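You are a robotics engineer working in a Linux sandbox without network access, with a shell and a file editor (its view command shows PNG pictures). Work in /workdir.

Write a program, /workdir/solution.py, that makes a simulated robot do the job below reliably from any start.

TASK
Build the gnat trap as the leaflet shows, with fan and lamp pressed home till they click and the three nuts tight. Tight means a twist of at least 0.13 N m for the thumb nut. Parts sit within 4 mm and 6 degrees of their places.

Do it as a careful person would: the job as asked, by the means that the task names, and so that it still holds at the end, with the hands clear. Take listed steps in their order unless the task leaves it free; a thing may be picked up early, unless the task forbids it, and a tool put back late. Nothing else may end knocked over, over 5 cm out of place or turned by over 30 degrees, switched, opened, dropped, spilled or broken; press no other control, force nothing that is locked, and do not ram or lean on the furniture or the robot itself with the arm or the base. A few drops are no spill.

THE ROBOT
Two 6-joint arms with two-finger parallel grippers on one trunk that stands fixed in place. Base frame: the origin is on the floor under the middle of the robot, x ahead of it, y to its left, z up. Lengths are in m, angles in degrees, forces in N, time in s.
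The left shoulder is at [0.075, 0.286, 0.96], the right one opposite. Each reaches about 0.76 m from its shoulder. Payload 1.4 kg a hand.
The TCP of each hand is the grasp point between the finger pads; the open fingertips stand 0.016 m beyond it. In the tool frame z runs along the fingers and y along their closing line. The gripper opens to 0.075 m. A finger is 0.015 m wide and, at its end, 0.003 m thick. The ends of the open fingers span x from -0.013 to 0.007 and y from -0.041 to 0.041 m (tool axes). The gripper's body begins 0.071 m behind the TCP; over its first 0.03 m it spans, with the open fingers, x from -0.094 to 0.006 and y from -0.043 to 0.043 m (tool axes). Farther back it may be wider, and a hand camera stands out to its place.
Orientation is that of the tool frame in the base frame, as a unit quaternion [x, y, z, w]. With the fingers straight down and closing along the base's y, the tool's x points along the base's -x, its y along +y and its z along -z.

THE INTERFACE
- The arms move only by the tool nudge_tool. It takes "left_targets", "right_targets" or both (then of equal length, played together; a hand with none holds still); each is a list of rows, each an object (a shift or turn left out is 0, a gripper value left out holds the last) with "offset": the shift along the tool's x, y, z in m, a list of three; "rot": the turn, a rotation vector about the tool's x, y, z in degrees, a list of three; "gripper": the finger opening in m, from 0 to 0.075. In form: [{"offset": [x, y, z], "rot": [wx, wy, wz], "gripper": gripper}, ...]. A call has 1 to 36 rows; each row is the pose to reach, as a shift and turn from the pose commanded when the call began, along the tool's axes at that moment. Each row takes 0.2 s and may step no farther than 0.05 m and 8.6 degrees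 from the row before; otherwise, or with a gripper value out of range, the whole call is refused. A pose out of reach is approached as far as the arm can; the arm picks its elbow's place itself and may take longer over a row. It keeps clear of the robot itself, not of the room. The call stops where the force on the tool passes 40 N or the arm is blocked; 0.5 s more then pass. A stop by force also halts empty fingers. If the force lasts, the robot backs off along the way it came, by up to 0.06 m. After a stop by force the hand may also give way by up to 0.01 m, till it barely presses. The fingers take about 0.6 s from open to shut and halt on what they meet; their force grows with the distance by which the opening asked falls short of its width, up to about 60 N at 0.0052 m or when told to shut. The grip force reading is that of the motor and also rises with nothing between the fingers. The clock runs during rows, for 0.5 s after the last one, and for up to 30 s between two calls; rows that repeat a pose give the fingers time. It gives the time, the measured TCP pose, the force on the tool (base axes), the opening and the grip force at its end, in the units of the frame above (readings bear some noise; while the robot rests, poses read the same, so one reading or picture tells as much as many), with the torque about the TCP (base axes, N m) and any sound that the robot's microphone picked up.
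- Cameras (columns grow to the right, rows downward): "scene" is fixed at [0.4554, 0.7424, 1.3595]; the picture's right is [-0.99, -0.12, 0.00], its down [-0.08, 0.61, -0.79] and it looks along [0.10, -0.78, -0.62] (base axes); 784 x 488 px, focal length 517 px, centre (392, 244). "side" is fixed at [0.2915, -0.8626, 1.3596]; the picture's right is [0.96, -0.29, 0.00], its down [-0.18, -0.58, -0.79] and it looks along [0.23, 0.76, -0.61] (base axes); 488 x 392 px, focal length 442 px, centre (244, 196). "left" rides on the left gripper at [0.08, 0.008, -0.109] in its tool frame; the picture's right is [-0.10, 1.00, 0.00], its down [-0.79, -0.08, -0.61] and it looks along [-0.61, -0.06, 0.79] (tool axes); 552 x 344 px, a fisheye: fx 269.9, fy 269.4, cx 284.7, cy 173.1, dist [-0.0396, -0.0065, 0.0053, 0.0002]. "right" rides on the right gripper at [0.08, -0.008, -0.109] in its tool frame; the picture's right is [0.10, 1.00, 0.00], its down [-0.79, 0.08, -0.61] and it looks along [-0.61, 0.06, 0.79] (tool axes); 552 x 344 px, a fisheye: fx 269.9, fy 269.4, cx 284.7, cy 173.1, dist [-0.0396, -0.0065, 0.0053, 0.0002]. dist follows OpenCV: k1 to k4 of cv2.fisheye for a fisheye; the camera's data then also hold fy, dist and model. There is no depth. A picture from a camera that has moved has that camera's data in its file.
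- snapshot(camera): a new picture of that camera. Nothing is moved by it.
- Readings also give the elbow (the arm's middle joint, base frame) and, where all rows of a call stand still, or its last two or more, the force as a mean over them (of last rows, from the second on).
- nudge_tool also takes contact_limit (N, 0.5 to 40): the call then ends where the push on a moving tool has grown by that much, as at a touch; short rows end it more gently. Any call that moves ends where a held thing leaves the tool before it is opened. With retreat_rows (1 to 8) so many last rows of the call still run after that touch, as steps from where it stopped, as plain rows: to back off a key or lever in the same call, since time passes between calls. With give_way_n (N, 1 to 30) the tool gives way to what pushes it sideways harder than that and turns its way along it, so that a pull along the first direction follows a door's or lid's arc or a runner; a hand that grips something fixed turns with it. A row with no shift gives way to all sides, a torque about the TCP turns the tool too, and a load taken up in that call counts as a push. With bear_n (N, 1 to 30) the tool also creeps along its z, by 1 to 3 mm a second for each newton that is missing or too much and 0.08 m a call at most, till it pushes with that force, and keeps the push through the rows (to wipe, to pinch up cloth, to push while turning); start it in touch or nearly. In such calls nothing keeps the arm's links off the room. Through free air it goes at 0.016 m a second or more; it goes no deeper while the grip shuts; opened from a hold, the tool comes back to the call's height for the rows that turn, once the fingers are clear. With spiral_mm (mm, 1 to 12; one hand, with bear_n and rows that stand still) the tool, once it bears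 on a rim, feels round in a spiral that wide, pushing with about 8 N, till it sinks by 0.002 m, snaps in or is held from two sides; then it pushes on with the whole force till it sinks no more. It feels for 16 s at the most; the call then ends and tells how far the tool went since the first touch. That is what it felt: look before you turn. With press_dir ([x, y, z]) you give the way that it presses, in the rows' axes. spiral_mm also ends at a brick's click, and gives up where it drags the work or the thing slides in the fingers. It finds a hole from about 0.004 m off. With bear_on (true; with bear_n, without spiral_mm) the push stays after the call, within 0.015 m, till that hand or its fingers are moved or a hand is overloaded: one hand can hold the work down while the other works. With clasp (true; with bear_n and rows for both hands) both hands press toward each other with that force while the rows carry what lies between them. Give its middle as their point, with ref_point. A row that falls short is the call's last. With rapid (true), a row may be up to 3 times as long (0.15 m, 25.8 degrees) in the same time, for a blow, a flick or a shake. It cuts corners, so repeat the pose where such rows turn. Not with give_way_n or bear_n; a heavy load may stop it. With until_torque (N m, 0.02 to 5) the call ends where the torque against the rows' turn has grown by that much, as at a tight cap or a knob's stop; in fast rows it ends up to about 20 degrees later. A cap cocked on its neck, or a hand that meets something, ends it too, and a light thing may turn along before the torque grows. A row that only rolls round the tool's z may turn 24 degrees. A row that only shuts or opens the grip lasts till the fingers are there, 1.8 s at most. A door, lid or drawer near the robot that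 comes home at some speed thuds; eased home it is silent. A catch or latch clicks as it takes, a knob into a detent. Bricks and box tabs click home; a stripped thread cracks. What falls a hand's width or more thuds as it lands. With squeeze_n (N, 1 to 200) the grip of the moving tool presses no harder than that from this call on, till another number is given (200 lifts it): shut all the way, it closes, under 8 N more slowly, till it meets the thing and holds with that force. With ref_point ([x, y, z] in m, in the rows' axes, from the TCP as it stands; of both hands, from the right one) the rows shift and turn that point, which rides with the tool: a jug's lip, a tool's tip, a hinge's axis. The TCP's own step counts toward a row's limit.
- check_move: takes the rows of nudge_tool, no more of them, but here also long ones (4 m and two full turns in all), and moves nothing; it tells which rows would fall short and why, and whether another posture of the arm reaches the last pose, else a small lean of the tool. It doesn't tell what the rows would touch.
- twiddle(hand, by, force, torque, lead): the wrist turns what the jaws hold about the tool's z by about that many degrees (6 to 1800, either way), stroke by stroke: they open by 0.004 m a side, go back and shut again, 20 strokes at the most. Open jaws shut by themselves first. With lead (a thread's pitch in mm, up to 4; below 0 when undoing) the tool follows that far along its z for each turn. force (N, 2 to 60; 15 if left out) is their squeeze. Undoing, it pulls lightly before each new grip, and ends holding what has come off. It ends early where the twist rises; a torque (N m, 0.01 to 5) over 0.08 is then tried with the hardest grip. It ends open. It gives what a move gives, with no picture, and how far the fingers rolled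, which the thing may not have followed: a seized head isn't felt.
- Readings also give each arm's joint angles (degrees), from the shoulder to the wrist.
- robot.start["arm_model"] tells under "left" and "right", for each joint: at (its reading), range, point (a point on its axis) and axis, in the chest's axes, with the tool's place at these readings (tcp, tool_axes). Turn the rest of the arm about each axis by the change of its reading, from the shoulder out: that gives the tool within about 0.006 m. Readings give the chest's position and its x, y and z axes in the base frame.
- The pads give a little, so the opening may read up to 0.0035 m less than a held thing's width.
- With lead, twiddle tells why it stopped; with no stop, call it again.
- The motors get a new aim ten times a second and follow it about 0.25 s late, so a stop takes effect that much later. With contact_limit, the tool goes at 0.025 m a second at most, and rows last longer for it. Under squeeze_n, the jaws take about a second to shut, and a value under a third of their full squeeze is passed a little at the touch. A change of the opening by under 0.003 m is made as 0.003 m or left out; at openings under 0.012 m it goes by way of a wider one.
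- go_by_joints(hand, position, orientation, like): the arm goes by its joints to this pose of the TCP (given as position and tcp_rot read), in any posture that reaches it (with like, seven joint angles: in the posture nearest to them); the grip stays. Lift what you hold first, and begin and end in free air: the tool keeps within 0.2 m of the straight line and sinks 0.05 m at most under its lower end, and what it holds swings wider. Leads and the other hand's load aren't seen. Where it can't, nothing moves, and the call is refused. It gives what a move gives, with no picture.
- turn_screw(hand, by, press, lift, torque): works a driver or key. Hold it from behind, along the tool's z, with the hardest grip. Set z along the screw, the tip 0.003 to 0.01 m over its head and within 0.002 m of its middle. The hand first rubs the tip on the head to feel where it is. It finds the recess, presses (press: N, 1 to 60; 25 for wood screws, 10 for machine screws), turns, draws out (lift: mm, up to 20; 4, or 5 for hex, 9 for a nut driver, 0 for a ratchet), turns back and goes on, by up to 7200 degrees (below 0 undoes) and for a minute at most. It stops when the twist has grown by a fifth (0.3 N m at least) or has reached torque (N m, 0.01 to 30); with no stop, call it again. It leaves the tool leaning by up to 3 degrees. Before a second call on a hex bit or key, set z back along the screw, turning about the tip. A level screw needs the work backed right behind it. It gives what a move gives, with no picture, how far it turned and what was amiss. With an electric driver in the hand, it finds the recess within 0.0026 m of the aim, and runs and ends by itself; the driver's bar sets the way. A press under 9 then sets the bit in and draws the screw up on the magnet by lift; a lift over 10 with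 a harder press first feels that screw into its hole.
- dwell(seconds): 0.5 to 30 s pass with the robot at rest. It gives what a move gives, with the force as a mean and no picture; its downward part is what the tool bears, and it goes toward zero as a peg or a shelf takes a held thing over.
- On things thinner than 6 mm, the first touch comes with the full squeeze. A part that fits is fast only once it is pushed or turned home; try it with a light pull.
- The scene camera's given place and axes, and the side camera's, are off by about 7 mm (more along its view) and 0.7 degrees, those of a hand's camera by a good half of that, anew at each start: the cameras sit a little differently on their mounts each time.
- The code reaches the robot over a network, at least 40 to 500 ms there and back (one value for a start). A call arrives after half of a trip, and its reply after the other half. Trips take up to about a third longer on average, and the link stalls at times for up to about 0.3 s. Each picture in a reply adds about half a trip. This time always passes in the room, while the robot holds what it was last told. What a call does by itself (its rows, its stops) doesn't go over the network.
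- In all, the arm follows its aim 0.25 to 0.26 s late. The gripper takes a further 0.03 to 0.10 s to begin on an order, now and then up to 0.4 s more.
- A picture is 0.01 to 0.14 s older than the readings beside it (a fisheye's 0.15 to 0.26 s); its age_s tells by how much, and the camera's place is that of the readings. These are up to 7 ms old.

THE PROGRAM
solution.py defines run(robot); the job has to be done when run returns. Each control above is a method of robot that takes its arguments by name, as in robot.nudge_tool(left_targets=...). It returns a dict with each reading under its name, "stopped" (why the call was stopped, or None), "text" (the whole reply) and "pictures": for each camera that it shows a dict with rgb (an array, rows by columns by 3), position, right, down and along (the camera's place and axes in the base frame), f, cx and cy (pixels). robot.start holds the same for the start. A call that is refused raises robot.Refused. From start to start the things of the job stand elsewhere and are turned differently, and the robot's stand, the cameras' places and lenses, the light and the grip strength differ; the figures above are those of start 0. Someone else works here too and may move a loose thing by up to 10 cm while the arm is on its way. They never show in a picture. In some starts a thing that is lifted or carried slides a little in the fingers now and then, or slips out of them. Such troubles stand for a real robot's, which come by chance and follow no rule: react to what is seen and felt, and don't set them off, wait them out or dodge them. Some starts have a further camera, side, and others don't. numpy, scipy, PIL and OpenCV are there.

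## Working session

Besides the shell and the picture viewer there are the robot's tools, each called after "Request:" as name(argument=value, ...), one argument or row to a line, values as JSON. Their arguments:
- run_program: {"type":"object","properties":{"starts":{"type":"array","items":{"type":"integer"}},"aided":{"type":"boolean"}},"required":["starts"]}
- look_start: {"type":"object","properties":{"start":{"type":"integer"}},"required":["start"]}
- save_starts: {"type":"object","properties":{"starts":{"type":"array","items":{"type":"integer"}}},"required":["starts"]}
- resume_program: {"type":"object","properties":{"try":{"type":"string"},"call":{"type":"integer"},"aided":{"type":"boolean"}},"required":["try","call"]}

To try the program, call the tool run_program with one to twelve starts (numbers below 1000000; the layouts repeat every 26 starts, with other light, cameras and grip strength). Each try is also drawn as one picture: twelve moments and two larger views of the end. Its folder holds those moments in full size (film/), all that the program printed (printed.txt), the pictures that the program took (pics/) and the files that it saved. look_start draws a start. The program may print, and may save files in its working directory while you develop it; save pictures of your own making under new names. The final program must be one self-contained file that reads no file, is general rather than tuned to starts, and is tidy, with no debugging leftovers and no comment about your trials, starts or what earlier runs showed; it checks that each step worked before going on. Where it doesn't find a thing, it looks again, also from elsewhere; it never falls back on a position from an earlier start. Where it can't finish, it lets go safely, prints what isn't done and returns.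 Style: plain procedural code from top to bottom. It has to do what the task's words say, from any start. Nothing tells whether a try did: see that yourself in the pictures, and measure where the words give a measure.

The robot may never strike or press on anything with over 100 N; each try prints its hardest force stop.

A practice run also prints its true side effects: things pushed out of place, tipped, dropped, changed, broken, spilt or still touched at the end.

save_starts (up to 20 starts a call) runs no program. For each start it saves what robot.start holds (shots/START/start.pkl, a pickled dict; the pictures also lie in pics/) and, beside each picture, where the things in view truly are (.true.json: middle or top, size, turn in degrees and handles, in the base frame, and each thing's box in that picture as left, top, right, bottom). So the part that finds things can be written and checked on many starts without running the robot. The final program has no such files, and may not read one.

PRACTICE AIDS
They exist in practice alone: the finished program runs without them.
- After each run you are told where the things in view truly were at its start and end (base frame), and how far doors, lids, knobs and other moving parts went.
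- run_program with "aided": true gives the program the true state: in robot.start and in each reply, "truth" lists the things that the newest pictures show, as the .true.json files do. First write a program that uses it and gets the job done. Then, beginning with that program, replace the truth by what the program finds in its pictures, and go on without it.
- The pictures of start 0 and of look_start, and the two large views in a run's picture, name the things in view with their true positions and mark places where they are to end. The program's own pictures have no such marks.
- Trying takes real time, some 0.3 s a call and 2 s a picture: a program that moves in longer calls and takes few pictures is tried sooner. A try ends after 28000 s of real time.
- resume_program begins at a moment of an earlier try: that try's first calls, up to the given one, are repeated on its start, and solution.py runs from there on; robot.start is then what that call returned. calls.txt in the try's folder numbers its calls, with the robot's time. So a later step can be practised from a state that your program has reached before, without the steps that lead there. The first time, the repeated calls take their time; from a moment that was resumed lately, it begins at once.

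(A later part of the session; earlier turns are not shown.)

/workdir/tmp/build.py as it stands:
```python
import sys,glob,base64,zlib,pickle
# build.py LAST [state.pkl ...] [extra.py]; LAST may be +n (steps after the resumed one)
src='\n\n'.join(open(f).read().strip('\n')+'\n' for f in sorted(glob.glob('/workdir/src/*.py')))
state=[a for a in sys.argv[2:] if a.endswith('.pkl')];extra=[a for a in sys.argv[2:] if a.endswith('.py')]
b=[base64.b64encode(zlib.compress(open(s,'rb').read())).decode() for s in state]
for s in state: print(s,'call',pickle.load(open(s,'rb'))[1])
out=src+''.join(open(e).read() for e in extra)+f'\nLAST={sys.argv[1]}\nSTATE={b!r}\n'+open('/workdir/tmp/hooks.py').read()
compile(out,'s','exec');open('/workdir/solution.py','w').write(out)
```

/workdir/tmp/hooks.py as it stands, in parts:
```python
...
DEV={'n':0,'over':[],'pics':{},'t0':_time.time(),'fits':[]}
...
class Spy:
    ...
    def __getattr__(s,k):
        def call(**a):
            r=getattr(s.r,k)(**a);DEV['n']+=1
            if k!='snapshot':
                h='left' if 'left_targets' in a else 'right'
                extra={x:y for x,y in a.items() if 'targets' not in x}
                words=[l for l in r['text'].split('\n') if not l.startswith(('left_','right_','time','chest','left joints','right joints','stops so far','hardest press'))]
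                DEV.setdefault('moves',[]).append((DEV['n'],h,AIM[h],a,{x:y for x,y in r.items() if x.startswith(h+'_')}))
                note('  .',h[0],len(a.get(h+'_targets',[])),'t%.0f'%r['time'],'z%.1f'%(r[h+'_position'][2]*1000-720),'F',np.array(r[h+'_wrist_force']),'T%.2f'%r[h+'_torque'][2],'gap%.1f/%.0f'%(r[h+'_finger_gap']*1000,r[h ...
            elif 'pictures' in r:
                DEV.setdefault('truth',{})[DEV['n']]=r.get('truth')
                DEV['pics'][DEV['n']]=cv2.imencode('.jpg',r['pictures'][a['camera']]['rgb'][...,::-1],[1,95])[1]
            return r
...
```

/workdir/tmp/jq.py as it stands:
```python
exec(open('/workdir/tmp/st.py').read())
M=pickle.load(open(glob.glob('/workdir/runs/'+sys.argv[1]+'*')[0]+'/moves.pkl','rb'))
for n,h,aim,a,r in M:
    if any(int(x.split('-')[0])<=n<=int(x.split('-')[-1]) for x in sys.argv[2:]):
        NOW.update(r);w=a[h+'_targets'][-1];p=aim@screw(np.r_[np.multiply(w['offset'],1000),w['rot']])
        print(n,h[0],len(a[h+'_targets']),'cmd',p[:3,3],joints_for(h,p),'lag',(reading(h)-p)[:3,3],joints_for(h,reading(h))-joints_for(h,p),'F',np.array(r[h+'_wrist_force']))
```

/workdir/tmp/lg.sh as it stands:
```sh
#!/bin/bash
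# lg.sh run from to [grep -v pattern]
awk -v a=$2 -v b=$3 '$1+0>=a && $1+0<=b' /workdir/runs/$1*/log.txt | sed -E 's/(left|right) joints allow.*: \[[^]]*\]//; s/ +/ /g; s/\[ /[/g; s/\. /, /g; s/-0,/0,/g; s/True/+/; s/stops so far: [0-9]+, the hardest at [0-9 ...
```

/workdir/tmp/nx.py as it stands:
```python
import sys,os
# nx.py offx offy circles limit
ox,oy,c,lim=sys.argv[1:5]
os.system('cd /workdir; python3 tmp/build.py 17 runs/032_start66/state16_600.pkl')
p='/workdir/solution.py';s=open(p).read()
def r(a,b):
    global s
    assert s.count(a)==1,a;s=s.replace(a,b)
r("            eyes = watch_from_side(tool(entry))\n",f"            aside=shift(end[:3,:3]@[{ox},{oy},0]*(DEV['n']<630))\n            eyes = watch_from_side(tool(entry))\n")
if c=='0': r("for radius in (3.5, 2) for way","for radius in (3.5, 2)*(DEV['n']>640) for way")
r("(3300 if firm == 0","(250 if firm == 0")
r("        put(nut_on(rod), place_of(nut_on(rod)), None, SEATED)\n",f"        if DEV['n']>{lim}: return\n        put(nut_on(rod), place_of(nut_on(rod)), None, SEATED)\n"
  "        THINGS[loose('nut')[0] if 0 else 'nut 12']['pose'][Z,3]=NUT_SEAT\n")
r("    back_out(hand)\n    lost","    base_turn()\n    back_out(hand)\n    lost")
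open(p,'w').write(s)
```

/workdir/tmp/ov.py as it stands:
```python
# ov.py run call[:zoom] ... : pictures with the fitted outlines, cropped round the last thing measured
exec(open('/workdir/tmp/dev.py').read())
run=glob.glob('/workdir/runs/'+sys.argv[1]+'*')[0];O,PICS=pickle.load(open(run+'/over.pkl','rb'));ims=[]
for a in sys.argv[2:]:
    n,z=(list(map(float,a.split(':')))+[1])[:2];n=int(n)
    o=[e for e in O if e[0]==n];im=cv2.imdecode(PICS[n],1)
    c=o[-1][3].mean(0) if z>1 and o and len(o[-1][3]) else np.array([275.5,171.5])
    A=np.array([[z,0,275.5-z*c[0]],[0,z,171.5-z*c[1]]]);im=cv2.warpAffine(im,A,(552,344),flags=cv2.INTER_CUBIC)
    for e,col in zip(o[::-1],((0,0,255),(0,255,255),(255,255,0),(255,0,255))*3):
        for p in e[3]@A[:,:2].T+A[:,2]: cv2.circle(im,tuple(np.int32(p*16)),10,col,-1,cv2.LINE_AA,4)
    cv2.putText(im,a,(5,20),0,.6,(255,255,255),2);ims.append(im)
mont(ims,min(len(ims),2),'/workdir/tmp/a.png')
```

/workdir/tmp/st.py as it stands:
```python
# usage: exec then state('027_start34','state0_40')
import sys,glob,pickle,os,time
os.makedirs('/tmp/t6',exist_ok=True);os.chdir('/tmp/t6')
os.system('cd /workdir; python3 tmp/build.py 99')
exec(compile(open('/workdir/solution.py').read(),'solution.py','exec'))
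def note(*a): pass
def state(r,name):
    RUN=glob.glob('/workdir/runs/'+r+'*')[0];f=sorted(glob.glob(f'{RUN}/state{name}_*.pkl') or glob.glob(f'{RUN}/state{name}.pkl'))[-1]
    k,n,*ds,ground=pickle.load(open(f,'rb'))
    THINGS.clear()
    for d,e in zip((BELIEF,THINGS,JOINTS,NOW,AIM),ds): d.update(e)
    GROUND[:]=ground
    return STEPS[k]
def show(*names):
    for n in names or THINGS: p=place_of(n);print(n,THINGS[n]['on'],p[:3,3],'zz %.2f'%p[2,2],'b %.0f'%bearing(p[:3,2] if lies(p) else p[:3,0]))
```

Request:
resume_program(
  try="032_start66",
  call=600,
)

```text
start 66: the program ran to its end; ended at 1399 s after 57 calls; force stops 0; side effects: none; picture: runs/035_start66/film.png
truly, at the start (base frame, m): gnat trap base middle [0.637, -0.047, 0.807], turned 105.0 degrees; catch cup middle [0.447, 0.089, 0.74], turned -167.0 degrees; scent lure middle [0.362, 0.218, 0.732], turned -27.0 degrees; fan duct middle [0.595, 0.141, 0.737], turned 94.0 degrees; lamp grid middle [0.742, 0.275, 0.732], turned -160.0 degrees; rain roof middle [0.619, -0.288, 0.736], turned -93.0 degrees; short spacer middle [0.48, 0.006, 0.742], turned 13.0 degrees; long spacer middle [0.472, -0.187, 0.774], turned -88.0 degrees; short spacer middle [0.737, -0.335, 0.742], turned 80.0 degrees; long spacer middle [0.474, -0.237, 0.774], turned -88.0 degrees; short spacer middle [0.379, -0.35, 0.742], turned 145.0 degrees; long spacer middle [0.476, -0.287, 0.774], turned -88.0 degrees; fan rotor middle [0.416, 0.3, 0.73], turned 122.0 degrees; violet lamp middle [0.459, -0.068, 0.731], turned -168.0 degrees; thumb nut middle [0.36, -0.138, 0.726], turned 84.0 degrees; thumb nut middle [0.479, -0.373, 0.726], turned 41.0 degrees
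truly, at the end (base frame, m): gnat trap base middle [0.637, -0.046, 0.807], turned 103.0 degrees; catch cup middle [0.638, -0.045, 0.764], turned -169.0 degrees; scent lure middle [0.638, -0.045, 0.76], turned -25.0 degrees; fan duct middle [0.621, -0.05, 0.805], turned 103.0 degrees; lamp grid middle [0.636, -0.047, 0.828], turned 158.0 degrees; rain roof middle [0.637, -0.046, 0.898], turned -17.0 degrees; short spacer middle [0.681, -0.093, 0.766], turned -10.0 degrees; long spacer middle [0.655, 0.015, 0.838], turned -60.0 degrees; short spacer middle [0.656, 0.015, 0.766], turned 95.0 degrees; long spacer middle [0.574, -0.06, 0.838], turned -77.0 degrees; short spacer middle [0.574, -0.06, 0.766], turned -166.0 degrees; long spacer middle [0.681, -0.093, 0.838], turned -79.0 degrees; violet lamp middle [0.636, -0.047, 0.849], turned -133.0 degrees; thumb nut middle [0.36, -0.138, 0.726], turned 84.0 degrees; thumb nut middle [0.479, -0.373, 0.726], turned 41.0 degrees; thumb nut middle [0.681, -0.093, 0.898], turned 126.0 degrees
The gnat trap is built.
```

```bash
cd /workdir; W=150 tmp/lg.sh 035_start66 620 700 ' see . *[lr][0-9]+ base' | grep -E "nut|down|miss|thread|seen|tight|TROUBLE|end"
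```

```text
 621 held nut12 [-0.2 0, 0.3 0, 0, 0.1] 0.71 1.0 | still 0.71 1.0
 621 miss [-0.9 -1, 12.7 -0.3 0.1 -0.2]
 624 held nut12 [-0.2 -0.1 0.3 0, 0, 0, ] 0.72 1.0 | still 0.72 1.0
 624 miss [-0.4 0, 0, 0.2 0.1 0.2]
 626 down 0.0 [1.2 0.3 1.3] 2.0
 626 thread 45
 631 see l630 nut12 + 0.85 27 [-1.3 -0.1 0.4 2, 0.9 0, ] chi 2
 631 see r631 nut12 + 0.79 62 [0.2 1, 0.1 -1.8 -1.3 0, ] chi 3
 631 seen [+] [-1.1 0.9 0.5 0.2 -0.4 0, ]
 634 == step 16 a nut real 121 cpu 16
 634 plan turn nut 12 right 55 55.0 -15.0
 641 see l640 nut12 + 0.92 25 [-0.4 -0.4 -1, 0.1 0.1 0, ] chi 4
 641 see r641 nut12 + 0.89 80 [0.3 -0.3 0.5 0.2 -0.3 0, ] chi 6
 641 nut z 172.61 0 turn 0.33 base [626.6 -44.6] -46.09
 652 see l651 nut12 None 0.00 0 [0, 0, 0, 0, 0, 0.] chi 0
 652 see r652 nut12 + 0.82 77 [0, 0, 0, 0, 0.1 0, ] chi 0
 655 see l654 nut12 + 0.68 25 [0.6 0.3 -0.1 0, 0, 0, ] chi 1
 655 see r655 nut12 + 0.82 72 [-0.1 -0.7 0.1 0.1 -0.2 0, ] chi 8
 655 tight False 172.16 280.0 base [626.3 -45.3] -46.49
 657 == step 17 a nut real 242 cpu 19
 657 == end real 242 cpu 19
```

```bash
cd /workdir; python3 tmp/nx.py 3.5 0 0 0
```

```text
runs/032_start66/state16_600.pkl call 600
```

Request:
resume_program(
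  try="032_start66",
  call=600,
)

```text
start 66: the program ran to its end; ended at 2787 s after 708 calls; force stops 0; side effects: none; picture: runs/036_start66/film.png
truly, at the start (base frame, m): gnat trap base middle [0.637, -0.047, 0.807], turned 105.0 degrees; catch cup middle [0.447, 0.089, 0.74], turned -167.0 degrees; scent lure middle [0.362, 0.218, 0.732], turned -27.0 degrees; fan duct middle [0.595, 0.141, 0.737], turned 94.0 degrees; lamp grid middle [0.742, 0.275, 0.732], turned -160.0 degrees; rain roof middle [0.619, -0.288, 0.736], turned -93.0 degrees; short spacer middle [0.48, 0.006, 0.742], turned 13.0 degrees; long spacer middle [0.472, -0.187, 0.774], turned -88.0 degrees; short spacer middle [0.737, -0.335, 0.742], turned 80.0 degrees; long spacer middle [0.474, -0.237, 0.774], turned -88.0 degrees; short spacer middle [0.379, -0.35, 0.742], turned 145.0 degrees; long spacer middle [0.476, -0.287, 0.774], turned -88.0 degrees; fan rotor middle [0.416, 0.3, 0.73], turned 122.0 degrees; violet lamp middle [0.459, -0.068, 0.731], turned -168.0 degrees; thumb nut middle [0.36, -0.138, 0.726], turned 84.0 degrees; thumb nut middle [0.479, -0.373, 0.726], turned 41.0 degrees
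truly, at the end (base frame, m): gnat trap base middle [0.637, -0.053, 0.807], turned 100.0 degrees; catch cup middle [0.637, -0.052, 0.764], turned -173.0 degrees; scent lure middle [0.638, -0.051, 0.76], turned -31.0 degrees; fan duct middle [0.621, -0.055, 0.805], turned 100.0 degrees; lamp grid middle [0.636, -0.052, 0.828], turned 160.0 degrees; rain roof middle [0.637, -0.054, 0.898], turned -20.0 degrees; short spacer middle [0.678, -0.102, 0.766], turned -13.0 degrees; long spacer middle [0.659, 0.007, 0.838], turned -62.0 degrees; short spacer middle [0.659, 0.008, 0.766], turned 91.0 degrees; long spacer middle [0.575, -0.064, 0.838], turned -77.0 degrees; short spacer middle [0.574, -0.063, 0.766], turned -168.0 degrees; long spacer middle [0.679, -0.102, 0.838], turned -70.0 degrees; violet lamp middle [0.636, -0.052, 0.849], turned -132.0 degrees; thumb nut middle [0.678, -0.102, 0.898], turned 139.0 degrees; thumb nut middle [0.479, -0.373, 0.726], turned 41.0 degrees; thumb nut middle [0.701, -0.087, 0.893], turned -160.0 degrees
Trouble with a nut: the fingers missed the nut.
Trouble with a nut: the fingers missed the nut.
Trouble with a nut: the fingers missed the nut.
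Trouble with a nut: the fingers missed the nut.
Trouble with a nut: the fingers missed the nut.
The gnat trap is built.
```

```bash
cd /workdir; W=150 tmp/lg.sh 036_start66 620 800 ' see . *[lr][0-9]+ base' | grep -E "nut|down|miss|thread|seen|tight|TROUBLE|end"
```

```text
 622 held nut12 [-0.6 0.4 0.9 0.1 0.1 -0.1] 0.71 1.0 | still 0.71 1.0
 622 miss [0.4 0.2 11.8 -0.3 0.3 0.1]
 625 held nut12 [-0.3 -0.2 0.3 0.1 -0.1 -0.1] 0.75 0.99 | still 0.75 0.99
 625 miss [-0.3 -1.3 -0.3 -0.4 0.2 0.1]
 627 down 0.0 [3.4 0.1 1.8] 1.6
 627 thread 40
 632 see l631 nut12 + 0.68 31 [1.4 0.3 -1.4 2.2 -0.5 0, ] chi 3
 632 see r632 nut12 + 0.46 72 [0, 0.2 0, 1.1 0.5 0, ] chi 1
 632 seen [+] [1.4 0.4 -1.4 3.3 0, 0, ]
 634 == step 16 a nut real 136 cpu 16
 634 plan turn nut 12 right 55 55.0 -15.0
 641 see l640 nut12 None 0.44 25 [0.1 0, -0.4 0.1 0, 0, ] chi 1
 641 see r641 nut12 None 0.31 81 [0, 0.2 0.1 0.1 -0.1 0, ] chi 0
 641 nut z 173.0 0 turn 0.14 base [627.1 -42.6] -46.45
 643 TROUBLE the fingers missed the nut 1829
 688 find nut 1.01 [469.7 -373.3 0.2] 1.0
 688 find nut 0.79 [668.3 -68.5 172.1] 1.0
 688 find nut 1.01 [349.8 -138, 0.1] 1.0
 688 find nut 1.1 [469.7 -373.2 0.2] 1.0
 688 find nut 1.11 [349.8 -138, 0.2] 1.0
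 688 survey missing []
 688 == step 16 a nut real 327 cpu 83
 688 plan nut 6 right 50 1.7
 691 see r691 nut6 + 0.97 62 [0.6 -4.1 -1, 0, 0.1 0, ] chi 1
 693 see r693 nut6 + 0.78 76 [2.6 0.5 0.6 0, -0.1 0, ] chi 1
 695 see r695 nut6 + 0.73 71 [0.6 2.1 -2.8 0.1 0.3 0, ] chi 5
 699 held nut6 [-0.4 -1.7 -0.3 0.9 -1.7 -1.1] 0.88 | still 0.88
 702 held nut6 [-0.3 0.1 0.2 -0.2 -0.8 0.2] 0.8 | still 0.8
 710 held nut6 SLID [-3.1 -0.4 7.3 -0.9 9, 1, ] 0.76 1.0 | still 0.49 0.79
 710 miss [-1.4 0, 9, 1.6 9.6 0.1]
 713 held nut6 [-0.2 0, 0.3 -0.2 0.1 0.2] 0.77 0.95 | still 0.77 0.95
 713 miss [2.3 -1.2 -1.9 0.3 0.3 -0.1]
 716 held nut6 [0, 0, 0, -0.1 0.1 0.1] 0.77 0.95 | still 0.77 0.95
 716 miss [-0.6 0.6 -0.6 0.4 0.5 0, ]
 718 down 0.0 [0, 0.3 1.2] 0.9
 718 thread 45
 723 see l722 nut6 + 0.54 35 [1, -0.1 1, 1.4 0.3 0, ] chi 1
 723 see r723 nut6 None 0.40 65 [-0.4 0.1 0.2 1.3 3.5 0, ] chi 5
 723 seen [+] [0.9 -0.2 1, 1.4 0.3 0, ]
 725 == step 16 a nut real 467 cpu 94
 725 plan turn nut 6 right 55 50.0 -15.0
 732 see l731 nut6 + 0.52 25 [0, 0, 0, 0, 0, 0.] chi 0
 732 see r732 nut6 None 0.37 81 [0, 0.3 -0.1 0, -0.2 0, ] chi 1
 732 nut z 172.99 0 turn 0.27 base [624.3 -43, ] -46.56
 734 TROUBLE the fingers missed the nut 1829
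 779 find nut 1.03 [470.6 -373.2 0.2] 1.0
 779 find nut 1.02 [350.6 -138.4 0.2] 1.0
 779 find nut 0.73 [672.4 -74.5 172.2] 1.0
 779 find nut 1.12 [470.6 -373.2 0.2] 1.0
 779 find nut 1.1 [350.6 -138.4 0.2] 1.0
 779 survey missing []
 779 == step 16 a nut real 642 cpu 167
 779 plan nut 6 right 52 1.5
 782 see r782 nut6 + 0.80 60 [0.8 -5, -1.2 0, 0.1 0, ] chi 1
 784 see r784 nut6 + 0.90 77 [2.2 3.1 -1, 0, 0.1 0, ] chi 2
 786 see r786 nut6 + 0.67 81 [0.1 1.3 -1.3 0, 0.2 0, ] chi 2
 790 held nut6 [0.6 0, 0.7 0.2 0.4 -0.2] 0.87 | still 0.87
 793 held nut6 [-0.2 0.1 0.4 0.1 -0.7 -0.1] 0.89 | still 0.89
 799 held nut6 SLID [-3.6 -1, 7.7 0, 5, 0.1] 0.75 0.97 | still 0.49 0.86
 799 miss [7.3 0.3 13.6 -0.1 5.1 -0.1]
```

```bash
cd /workdir; W=170 tmp/lg.sh 036_start66 640 645 ' see '; W=170 tmp/lg.sh 036_start66 730 736 ' see '; W=140 tmp/lg.sh 036_start66 800 1400 ' see . *[lr][0-9]+ base' | grep -E "plan|down|thread|seen|tight|TROUBLE|end|SLID|find nut.* 1[67][0-9]\.|stray"; python3 tmp/ov.py 036_start66 632:3 641:3 695:3 710:3 723:3 732:3
```

```text
 641 nut z 173.0 0 turn 0.14 base [627.1 -42.6] -46.45
 642 r 5 t1359 z197.9 F [5.1 0.5 -0.1] T-0.02 gap29.8/0 
 643 r 11 t1362 z199.7 F [-3.9 -2.5 -0.5] T0.01 gap0.0/18 + 35 
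 643 TROUBLE the fingers missed the nut 1829
 644 r 2 t1364 z200.5 F [0.3 -0.3 0.8] T0.02 gap10.0/0 
 645 r 5 t1366 z233.7 F [-2, -1.7 -1.2] T0.04 gap10.0/0 
 730 r 5 t1560 z213.9 F [-4.4 -0.6 -0.4] T0.02 gap30.4/0 
 732 nut z 172.99 0 turn 0.27 base [624.3 -43, ] -46.56
 733 r 5 t1562 z197.5 F [4, 0.9 0.4] T0.02 gap30.4/0 
 734 r 11 t1565 z199.0 F [-4.2 -2.6 -0.1] T0.05 gap0.0/0 + 35 
 734 TROUBLE the fingers missed the nut 1829
 735 r 2 t1566 z196.7 F [3.3 1.1 0.6] T0.01 gap10.0/0 
 736 r 5 t1568 z230.0 F [1.2 0, -1.5] T0.02 gap10.0/0 
 804 down 0.0 [1.3 -0.2 1, ] 0.5
 804 thread 45
 809 seen [+] [0.1 -1.9 -6.3 -1.7 -0.7 0, ]
 811 plan nut 6 right 52 2.2
 836 down 0.0 [1.4 0.6 1.1] 1.1
 836 thread 40
 841 seen [+] [-3.6 -0.1 -5.2 1.3 -2, -0.1]
 843 plan nut 6 right 52 1.7
 868 down 0.0 [0.1 -0.6 0.5] 3.9
 868 thread 45
 873 seen [+] [-2.8 1.7 -4.7 2.5 -0.3 0, ]
 875 plan nut 6 right 50 1.7
 900 down 0.0 [0.4 -0.6 0.4] 3.0
 900 thread 45
 905 seen [+] [-3, 0, -5.2 0.9 -0.8 0, ]
 908 plan nut 6 right 52 1.7
 937 down 0.0 [1.4 0.1 0.7] 2.1
 937 thread 45
 942 seen [+] [1.3 0.3 -2.8 0.8 1.1 0, ]
 944 plan turn nut 6 right 55 55.0 -15.0
 955 TROUBLE the fingers missed the nut 1829
1000 find nut 0.81 [660.5 -95, 171.9] 1.0
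1000 plan nut 6 right 50 1.1
1025 down 0.0 [0.6 0.1 0.9] 1.0
1025 thread 45
1030 seen [+] [-4.2 1.9 -4.7 2, -0.8 0, ]
1032 plan nut 6 right 54 1.7
1058 down 0.0 [0.9 -0.1 1.7] 3.7
1058 thread 45
1063 seen [+] [-2.6 2.5 -4.5 1.5 -1.4 0, ]
1065 plan nut 6 right 52 1.6
1089 held nut6 SLID [-0.4 0.3 1.8 0.1 6.9 -0.1] 0.7 0.95 | still 0.59 0.96
1097 down 0.0 [1.2 -0.3 0.4] 0.7
1097 thread 30
1102 seen [+] [-3.9 -0.6 -4.9 0.5 -0.3 0, ]
1104 plan nut 6 right 52 1.5
1130 down 0.0 [2.4 0.7 1.6] 1.1
1130 thread 45
1135 seen [+] [0.1 0.1 -1.9 1.9 1.3 0, ]
1137 plan turn nut 6 right 55 55.0 -20.0
1146 TROUBLE the fingers missed the nut 1829
1191 find nut 0.74 [665.7 -87.4 173.9] 1.0
1191 plan nut 6 right 56 1.5
1200 TROUBLE the fingers missed the nut 1491
1244 find nut 0.65 [678.7 -88.6 173.8] 1.0
1244 stray nut (np.float64(0.76), array([688., -86., 164.]), [0.38, 0.07, 0.92], np.False_) (np.float64(0.75), array([692., -86., 168.]), [-
1244 plan nut 5 right 52 1.2
1273 down 0.0 [0, 0.1 -1, ] 2.0
1273 thread 35
1278 seen [+] [1.1 -0.3 -1.1 2.2 2.4 0, ]
1280 plan turn nut 5 right 55 55.0 0.0
1306 tight False 172.17 275.0 base [623.9 -48.6] -50.31
1308 == end real 3029 cpu 507
```

View /workdir/tmp/a.png

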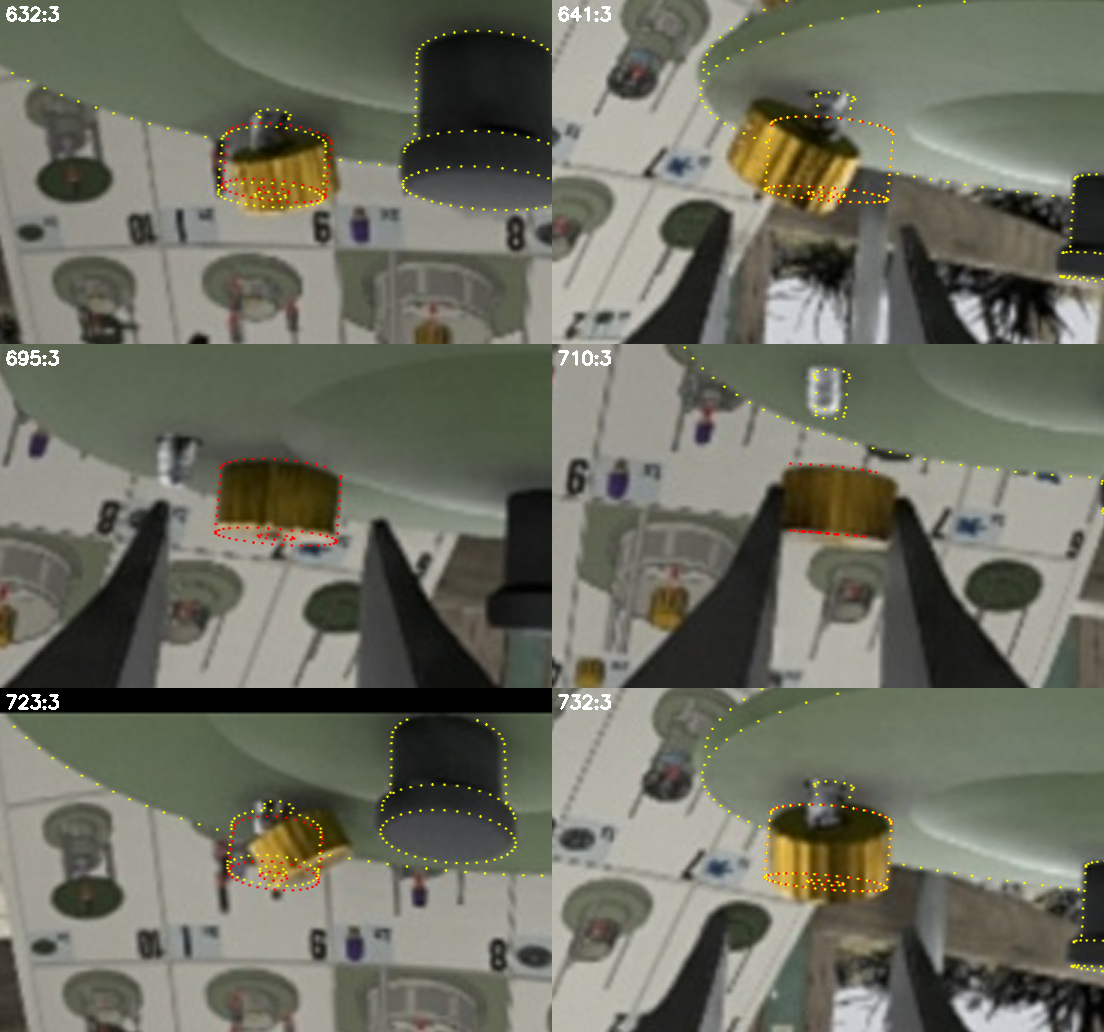

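```bash
cd /workdir; W=150 tmp/lg.sh 036_start66 828 843 ' see . *[lr][0-9]+ base'; W=150 tmp/lg.sh 036_start66 1265 1279 ' see . *[lr][0-9]+ base'; python3 tmp/ov.py 036_start66 833:4 834:4 840:4 841:4 865:4 866:4 872:4 873:4; cat tmp/ov.py
```

```text
 828 see l828 base + 0.74 597 [-1.4 -0.8 0.5 0, 0, 0, ] chi 1
 829 r 2 t1778 z218.6 F [2.3 1.3 -0.5] T-0.04 gap20.6/27 
 831 see l830 base + 0.72 597 [-0.2 0.1 0, 0, 0, 0, ] chi 0
 831 see r831 base + 0.53 243 [-0.7 0.2 -0.3 0, 0, 0.1] chi 1
 831 held nut6 [0.5 0.2 -0.8 -0.1 -0.1 0.1] 0.67 1.0 | still 0.67 1.0
 831 miss [-2.2 0.3 14.2 0.4 0.3 -0.2]
 832 r 3 t1782 z204.3 F [3.5 1.8 1.2] T-0.03 gap20.6/27 
 834 see l833 base + 0.72 597 [-0.1 0, 0, 0, 0, 0, ] chi 0
 834 see r834 base + 0.65 413 [-0.1 0.5 0.5 0, 0, 0, ] chi 2
 834 held nut6 [-0.1 0, 0, 0.1 0.1 -0.1] 0.62 0.98 | still 0.62 0.98
 834 miss [-0.6 -0.5 -0.4 -0.1 0.2 0.1]
 835 r 2 t1784 z205.0 F [-3.2 0, 0.4] T0.02 gap20.6/27 
 836 r 4 t1786 z200.6 F [0.6 -0.1 1.1] T0.00 gap20.6/28 
 836 down 0.0 [1.4 0.6 1.1] 1.1
 836 thread 40
 837 r 30 t1793 z195.6 F [-5.1 -3.2 -0.4] T0.02 gap19.6/27 
 838 r 2 t1794 z194.2 F [3.9 2.9 -0.1] T0.02 gap26.5/0 
 839 r 6 t1796 z234.1 F [0.6 0.4 -1.2] T0.03 gap26.5/0 
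 841 see l840 base + 0.68 613 [-0.2 0.6 0, 0, 0, -0.1] chi 0
 841 see r841 base + 0.53 259 [1, 0.3 0.2 0.1 0, -0.1] chi 1
 841 see l840 nut6 + 0.95 21 [-1.9 -0.3 -3.4 3.3 -0.1 0, ] chi 7
 841 see r841 nut6 + 0.87 62 [-1.9 0.1 -1.8 -2, -1.9 0, ] chi 20
 841 seen [+] [-3.6 -0.1 -5.2 1.3 -2, -0.1]
 842 r 27 t1803 z284.9 F [2, -2.2 1.5] T0.03 gap26.5/0 
 843 l 22 t1808 z284.4 F [-0.4 0.2 -1.4] T0.02 gap75.0/0 
 843 plan nut 6 right 52 1.7
1265 see l1264 base + 0.68 579 [-0.2 0.2 0, 0, 0, 0, ] chi 0
1265 see r1265 base + 0.59 236 [-1.3 0.9 -0.2 0.1 0, 0, ] chi 2
1265 held nut5 [-0.4 -0.2 0.7 0, 0, 0, ] 0.69 1.0 | still 0.69 1.0
1265 miss [0.3 -1.8 17.3 -0.3 0.1 0.1]
1266 r 4 t2694 z204.5 F [-3.1 -1.3 0, ] T0.03 gap20.6/28 
1268 see l1267 base + 0.70 576 [0, 0, 0, 0, 0, -0.] chi 0
1268 see r1268 base + 0.64 346 [-1.7 1, 0.1 0.1 0, 0.1] chi 5
1268 held nut5 [0.3 0.1 -0.5 0, 0.1 0, ] 0.77 0.97 | still 0.77 0.97
1268 miss [-1.6 -1.6 -0.7 -0.4 0.5 -0.1]
1269 r 2 t2698 z204.2 F [0.6 0.2 -0.1] T-0.01 gap20.6/28 
1271 see l1270 base + 0.68 575 [0, 0, 0, 0, 0, -0.] chi 0
1271 see r1271 base + 0.62 324 [0.5 0.6 0.6 0.1 0, -0.1] chi 2
1271 held nut5 [0, 0.1 -0.1 0, 0, 0, ] 0.71 0.97 | still 0.71 0.97
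1271 miss [-0.9 -0.1 -1.6 0, 0.3 -0.1]
1272 r 2 t2700 z207.0 F [-2.5 -0.4 -1.1] T0.00 gap20.6/28 
1273 r 4 t2702 z199.7 F [-3.5 -0.7 2, ] T-0.01 gap19.6/28 
1273 down 0.0 [0, 0.1 -1, ] 2.0
1273 thread 35
1274 r 29 t2709 z197.7 F [-4, -2.2 -2.3] T0.02 gap19.4/28 
1275 r 2 t2710 z197.6 F [0.1 0.4 -0.2] T0.04 gap27.4/0 
1276 r 5 t2712 z232.5 F [-6.3 -4.8 0, ] T0.03 gap27.4/0 
1278 see l1277 base + 0.59 609 [0.4 0.2 0, 0, 0, 0.2] chi 0
1278 see r1278 base + 0.69 264 [-0.6 0.6 -0.7 0, 0, 0.4] chi 2
1278 see l1277 nut5 + 0.77 39 [0.9 0.2 -1.8 3.8 1.6 0, ] chi 5
1278 see r1278 nut5 + 0.60 73 [0.1 -0.4 0.8 -1.6 0.8 0, ] chi 12
1278 seen [+] [1.1 -0.3 -1.1 2.2 2.4 0, ]
1279 r 27 t2718 z285.3 F [0.9 1.1 0.1] T-0.01 gap27.4/0 
# ov.py run call[:zoom] ... : pictures with the fitted outlines, cropped round the last thing measured
exec(open('/workdir/tmp/dev.py').read())
run=glob.glob('/workdir/runs/'+sys.argv[1]+'*')[0];O,PICS=pickle.load(open(run+'/over.pkl','rb'));ims=[]
for a in sys.argv[2:]:
    n,z=(list(map(float,a.split(':')))+[1])[:2];n=int(n)
    o=[e for e in O if e[0]==n];im=cv2.imdecode(PICS[n],1)
    c=o[-1][3].mean(0) if z>1 and o and len(o[-1][3]) else np.array([275.5,171.5])
    A=np.array([[z,0,275.5-z*c[0]],[0,z,171.5-z*c[1]]]);im=cv2.warpAffine(im,A,(552,344),flags=cv2.INTER_CUBIC)
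    for e,col in zip(o[::-1],((0,0,255),(0,255,255),(255,255,0),(255,0,255))*3):
        for p in e[3]@A[:,:2].T+A[:,2]: cv2.circle(im,tuple(np.int32(p*16)),10,col,-1,cv2.LINE_AA,4)
    cv2.putText(im,a,(5,20),0,.6,(255,255,255),2);ims.append(im)
mont(ims,min(len(ims),2),'/workdir/tmp/a.png')
```

View /workdir/tmp/a.png

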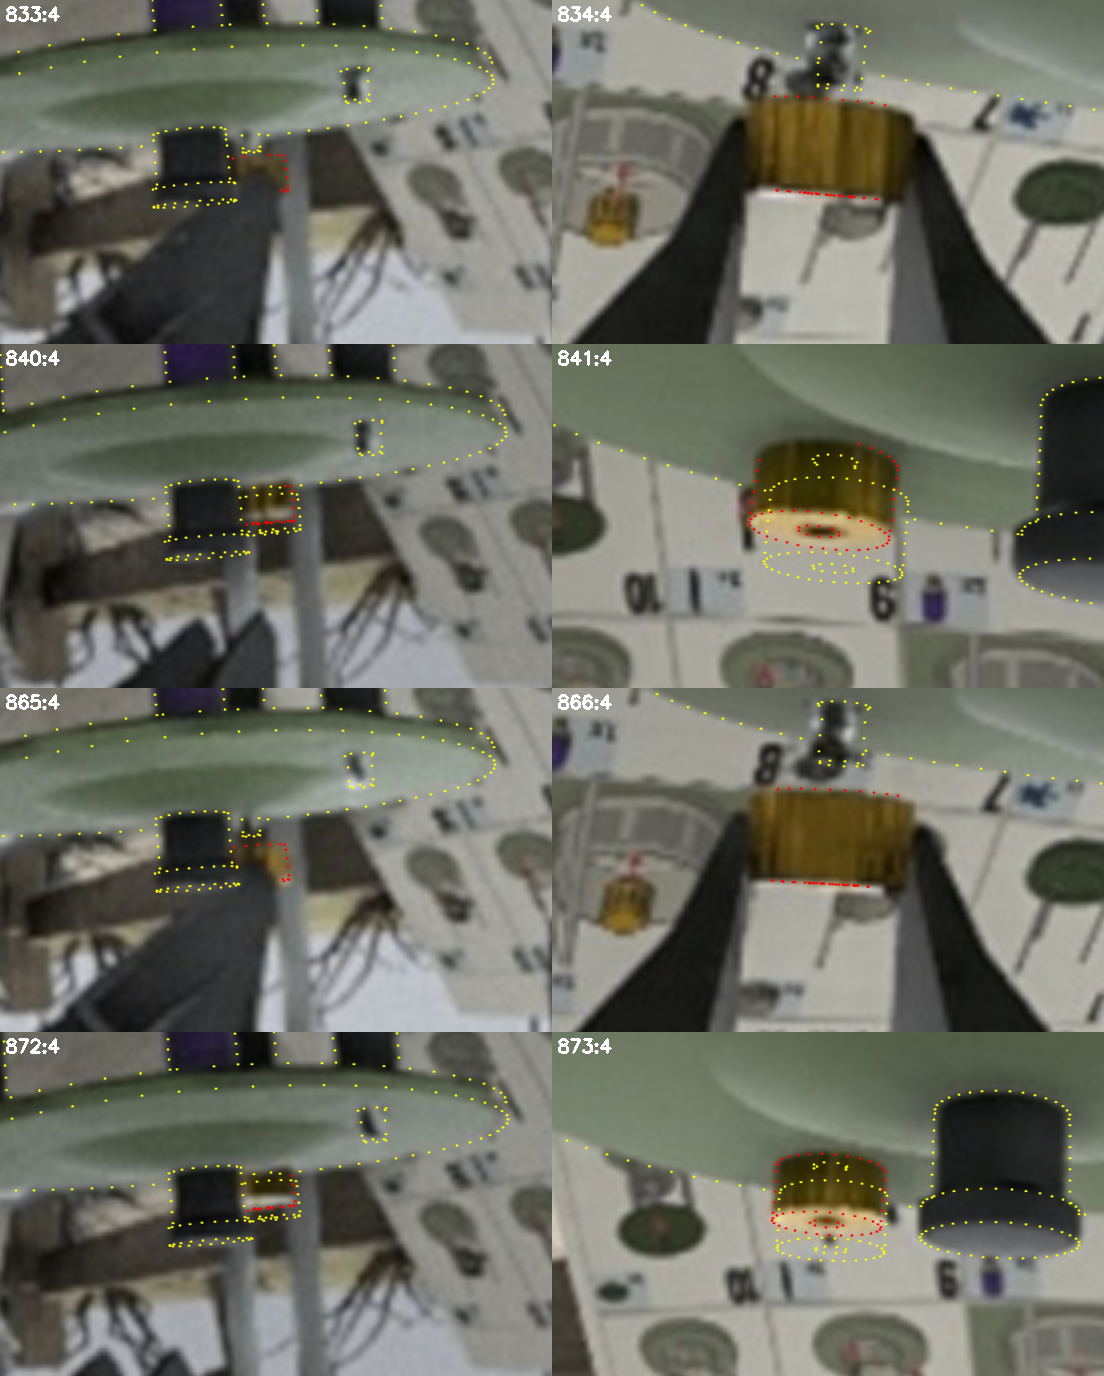

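```bash
cd /workdir; python3 - <<'E'
p='/workdir/tmp/hooks.py';s=open(p).read()
s=s.replace("            r=getattr(s.r,k)(**a);DEV['n']+=1\n","            if DEV['n']>=globals().get('MAXCALL',1e9): raise ValueError('test over')\n            r=getattr(s.r,k)(**a);DEV['n']+=1\n")
open(p,'w').write(s)
p='/workdir/tmp/nx.py';s=open(p).read()
s=s.replace("open(p,'w').write(s)","open(p,'w').write(s+'\\nMAXCALL='+(sys.argv[5:]+['646'])[0]+'\\n')")
open(p,'w').write(s)
E
python3 tmp/nx.py 3.5 0 1 0; for s in 43 45 46 47 48 57 58 59 60 62 63 66; do awk '/plan turn/{p=1;h=substr($6,1,1);n=0} p&&/ see .*nut/{n++; printf "%s%s:%s/%s ",(substr($3,1,1)==h?"*":""),$5,$6,$7; if(n==2){p=0;printf "| "}}' runs/032_start$s/log.txt | sed 's/True/+/g'; echo; done
```

```text
runs/032_start66/state16_600.pkl call 600
+:0.89/28 *+:0.88/72 | +:0.77/35 *+:0.94/77 | +:0.88/33 *+:0.86/74 | 
+:0.79/29 *+:0.90/80 | +:0.87/39 *+:0.91/79 | +:0.71/31 *+:0.88/76 | 
+:0.67/39 *+:0.88/82 | +:0.82/28 *+:0.75/75 | +:0.97/29 *+:0.95/79 | 
+:0.62/16 *+:0.93/72 | +:0.94/35 *+:0.92/77 | +:0.90/31 *+:0.88/77 | 
+:0.69/26 *+:0.95/74 | +:0.75/44 *+:0.89/76 | +:0.83/30 *+:0.93/74 | 
+:0.73/44 *+:0.47/81 | +:0.63/43 *+:0.77/77 | +:0.79/43 *+:0.76/80 | 
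+:0.89/38 *+:0.87/77 | +:0.91/33 *+:0.79/77 | +:0.91/33 *+:0.86/76 | 
+:0.79/19 *+:0.96/80 | +:0.89/38 *+:0.86/79 | +:0.78/36 *+:0.89/79 | 
+:0.77/39 *+:0.88/77 | +:0.96/28 *+:0.87/77 | +:0.84/32 *+:0.94/77 | 
+:0.86/43 *None:0.00/0 | +:0.84/44 *+:0.68/19 | +:0.94/33 *+:0.89/19 | +:0.78/40 *+:0.92/73 | +:0.85/39 *+:0.90/81 | 
+:0.82/38 *+:0.81/80 | +:0.79/38 *+:0.85/81 | +:0.96/28 *+:0.97/77 | 
+:0.48/21 *+:0.47/80 | +:0.70/27 *+:0.76/62 | +:0.93/28 *+:0.79/62 | +:0.96/24 *+:0.94/62 | +:0.79/28 *+:0.84/62 | +:0.86/28 *+:0.95/62 | 
```

Request:
resume_program(
  try="032_start66",
  call=600,
)

```text
start 66: the program ran to its end; ended at 1371 s after 46 calls; force stops 0; side effects: none; picture: runs/037_start66/film.png
truly, at the start (base frame, m): gnat trap base middle [0.637, -0.047, 0.807], turned 105.0 degrees; catch cup middle [0.447, 0.089, 0.74], turned -167.0 degrees; scent lure middle [0.362, 0.218, 0.732], turned -27.0 degrees; fan duct middle [0.595, 0.141, 0.737], turned 94.0 degrees; lamp grid middle [0.742, 0.275, 0.732], turned -160.0 degrees; rain roof middle [0.619, -0.288, 0.736], turned -93.0 degrees; short spacer middle [0.48, 0.006, 0.742], turned 13.0 degrees; long spacer middle [0.472, -0.187, 0.774], turned -88.0 degrees; short spacer middle [0.737, -0.335, 0.742], turned 80.0 degrees; long spacer middle [0.474, -0.237, 0.774], turned -88.0 degrees; short spacer middle [0.379, -0.35, 0.742], turned 145.0 degrees; long spacer middle [0.476, -0.287, 0.774], turned -88.0 degrees; fan rotor middle [0.416, 0.3, 0.73], turned 122.0 degrees; violet lamp middle [0.459, -0.068, 0.731], turned -168.0 degrees; thumb nut middle [0.36, -0.138, 0.726], turned 84.0 degrees; thumb nut middle [0.479, -0.373, 0.726], turned 41.0 degrees
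truly, at the end (base frame, m): gnat trap base middle [0.637, -0.044, 0.807], turned 103.0 degrees; catch cup middle [0.638, -0.044, 0.764], turned -169.0 degrees; scent lure middle [0.638, -0.043, 0.76], turned -27.0 degrees; fan duct middle [0.622, -0.048, 0.805], turned 103.0 degrees; lamp grid middle [0.639, -0.043, 0.828], turned 162.0 degrees; rain roof middle [0.638, -0.045, 0.898], turned -17.0 degrees; short spacer middle [0.681, -0.09, 0.766], turned -10.0 degrees; long spacer middle [0.656, 0.017, 0.838], turned -59.0 degrees; short spacer middle [0.655, 0.018, 0.766], turned 95.0 degrees; long spacer middle [0.575, -0.058, 0.838], turned -74.0 degrees; short spacer middle [0.574, -0.058, 0.766], turned -165.0 degrees; long spacer middle [0.681, -0.091, 0.838], turned -74.0 degrees; violet lamp middle [0.639, -0.043, 0.849], turned -130.0 degrees; thumb nut middle [0.36, -0.138, 0.726], turned 84.0 degrees; thumb nut middle [0.479, -0.373, 0.726], turned 41.0 degrees; thumb nut middle [0.701, -0.099, 0.893], turned 23.0 degrees
Trouble with a nut: a part slipped out of the fingers.
py", line 1972, in call
    if DEV['n']>=globals().get('MAXCALL',1e9): raise ValueError('test over')
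                                               ^^^^^^^^^^^^^^^^^^^^^^^^^^^^^
ValueError: test over
```

```bash
cd /workdir; W=150 tmp/lg.sh 037_start66 620 800 ' see . *[lr][0-9]+ base' | grep -vE "held|Traceback|File|\^|~" | tail -28
```

```text
 629 r 10 t1329 z242.8 F [-1.3 -1.9 -0.3] T0.02 gap26.5/0 
 631 see l630 base + 0.70 621 [-0.4 0.5 0, 0, 0, -0.1] chi 0
 631 see r631 base + 0.60 274 [0.7 -0.9 0.3 -0.1 0, 0.3] chi 2
 631 see l630 nut12 + 0.63 30 [1.4 0.1 2.3 1.5 1.3 0, ] chi 3
 631 see r631 nut12 + 0.66 61 [-0.9 0.6 0, 2.2 7.1 0, ] chi 23
 631 seen [+] [0.4 0.6 2.3 3.7 8.4 0.1]
 632 r 2 t1331 z250.9 F [-1.9 -1.1 -1.1] T-0.03 gap26.5/0 
 633 r 27 t1337 z282.9 F [1, -0.2 1.2] T-0.03 gap26.5/0 
 634 l 22 t1342 z284.1 F [-1.2 -1.4 -0.2] T-0.04 gap75.0/0 
 634 == step 16 a nut real 164 cpu 15
 634 plan turn nut 12 right 55 55.0 -15.0
 635 r 2 t1344 z283.0 F [0.9 -0.2 1.2] T0.01 gap29.6/0 
 636 l 2 t1345 z284.2 F [-1.5 -0.8 -0.7] T-0.05 gap75.0/0 
 637 l 23 t1350 z229.9 F [-0.3 0.6 -0.5] T-0.05 gap75.0/0 
 638 r 26 t1356 z241.2 F [-3.4 -1.1 -0.3] T-0.02 gap29.6/0 
 639 r 5 t1358 z212.1 F [2.7 0, 0.5] T0.06 gap29.6/0 
 641 see l640 base + 0.67 656 [0.4 -2.1 -0.1 0, 0, -0.2] chi 1
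 641 see r641 base + 0.57 589 [0.2 0.1 1.4 0.1 -0.1 0.2] chi 3
 641 see l640 nut12 + 0.52 21 [1.6 0.6 0.7 0, 0.1 0, ] chi 5
 641 see r641 nut12 None 0.40 81 [0.4 -0.8 0.3 0.1 -0.1 0, ] chi 2
 641 nut z 173.57 0 turn 0.31 base [626.8 -42.6] -45.97
 642 r 5 t1360 z202.9 F [-0.1 -0.5 0, ] T0.00 gap29.6/0 
 642 lag [-3.7 -1.8 -0.2 0.2 -0.5 -0.4]
 643 TROUBLE a part slipped out of the fingers 1088
 644 r 2 t1364 z198.6 F [-0.1 -0.1 -0.1] T0.01 gap10.0/0 
 645 r 6 t1365 z237.8 F [2.7 1.4 -1.3] T-0.03 gap10.0/0 
 646 r 25 t1371 z283.3 F [0.6 -0.5 0.2] T0.00 gap10.0/0 
 646 == end real 213 cpu 16
```

```bash
cd /workdir; W=150 tmp/lg.sh 037_start66 621 629 ' see . *[lr][0-9]+ base'; python3 tmp/jq.py 037_start66 625-628 | cut -c1-220; python3 tmp/ov.py 037_start66 623:5 624:5 630:5 631:5 640:5 641:5
```

```text
 621 see l620 base + 0.71 595 [-0.1 0, 0, 0, 0, 0, ] chi 0
 621 see r621 base + 0.62 265 [-1.3 1.1 -0.2 0, 0, 0.1] chi 4
 621 held nut12 [-0.9 0, 1.3 0, 0, 0, ] 0.77 1.0 | still 0.77 1.0
 621 miss [-0.4 -0.5 12.1 0.2 0.1 -0.2]
 622 r 3 t1313 z203.5 F [-2.3 -0.4 -0.2] T0.00 gap20.7/28 
 624 see l623 base + 0.70 594 [-0.1 0, 0, 0, 0, 0, ] chi 0
 624 see r624 base + 0.60 479 [-0.5 0.1 0.1 0, 0, 0, ] chi 1
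 624 held nut12 [0, 0.2 0, 0, 0, 0.1] 0.7 1.0 | still 0.7 1.0
 624 miss [-0.6 -0.1 -0.3 0, 0.2 0.2]
 625 r 2 t1316 z203.4 F [-1.8 -0.9 0.2] T-0.04 gap20.7/28 
 626 r 4 t1318 z200.5 F [1.2 -0.3 2.1] T-0.03 gap20.7/28 
 626 down 0.0 [2.4 -0.3 1.7] 2.1
 626 thread 50
 627 r 32 t1325 z197.5 F [5.2 2.9 1.5] T0.00 gap19.6/28 
 628 r 2 t1327 z195.4 F [3.6 2.4 0.2] T0.02 gap26.5/0 
 629 r 10 t1329 z242.8 F [-1.3 -1.9 -0.3] T0.02 gap26.5/0 
625 r 2 cmd [674.3 -89.5 203.8] [16.6 50.  63.3  9.  79.1 -6.3] lag [-0.5 -0.1 -0.4] [-0.   0.  -0.1  0.3 -0.2 -0.1] F [-1.8 -0.9  0.2]
626 r 4 cmd [674.4 -89.5 196.3] [16.6 50.4 64.3  7.6 79.1 -6.3] lag [2.1 0.6 4.2] [ 0.   0.  -0.7  0.1  0.1 -0.1] F [ 1.2 -0.3  2.1]
627 r 32 cmd [672.4 -78.9 194. ] [ 27.   65.   33.9  34.4 127.1  33. ] lag [ 3.8 -1.8  3.5] [-0.   0.   0.  -1.4  1.  -0.5] F [5.2 2.9 1.5]
628 r 2 cmd [672.4 -78.9 194. ] [ 27.   65.   33.9  34.4 127.1  33. ] lag [ 3.5 -2.5  1.4] [-0.1  0.2  0.2 -1.4  1.1 -0.5] F [3.6 2.4 0.2]
```

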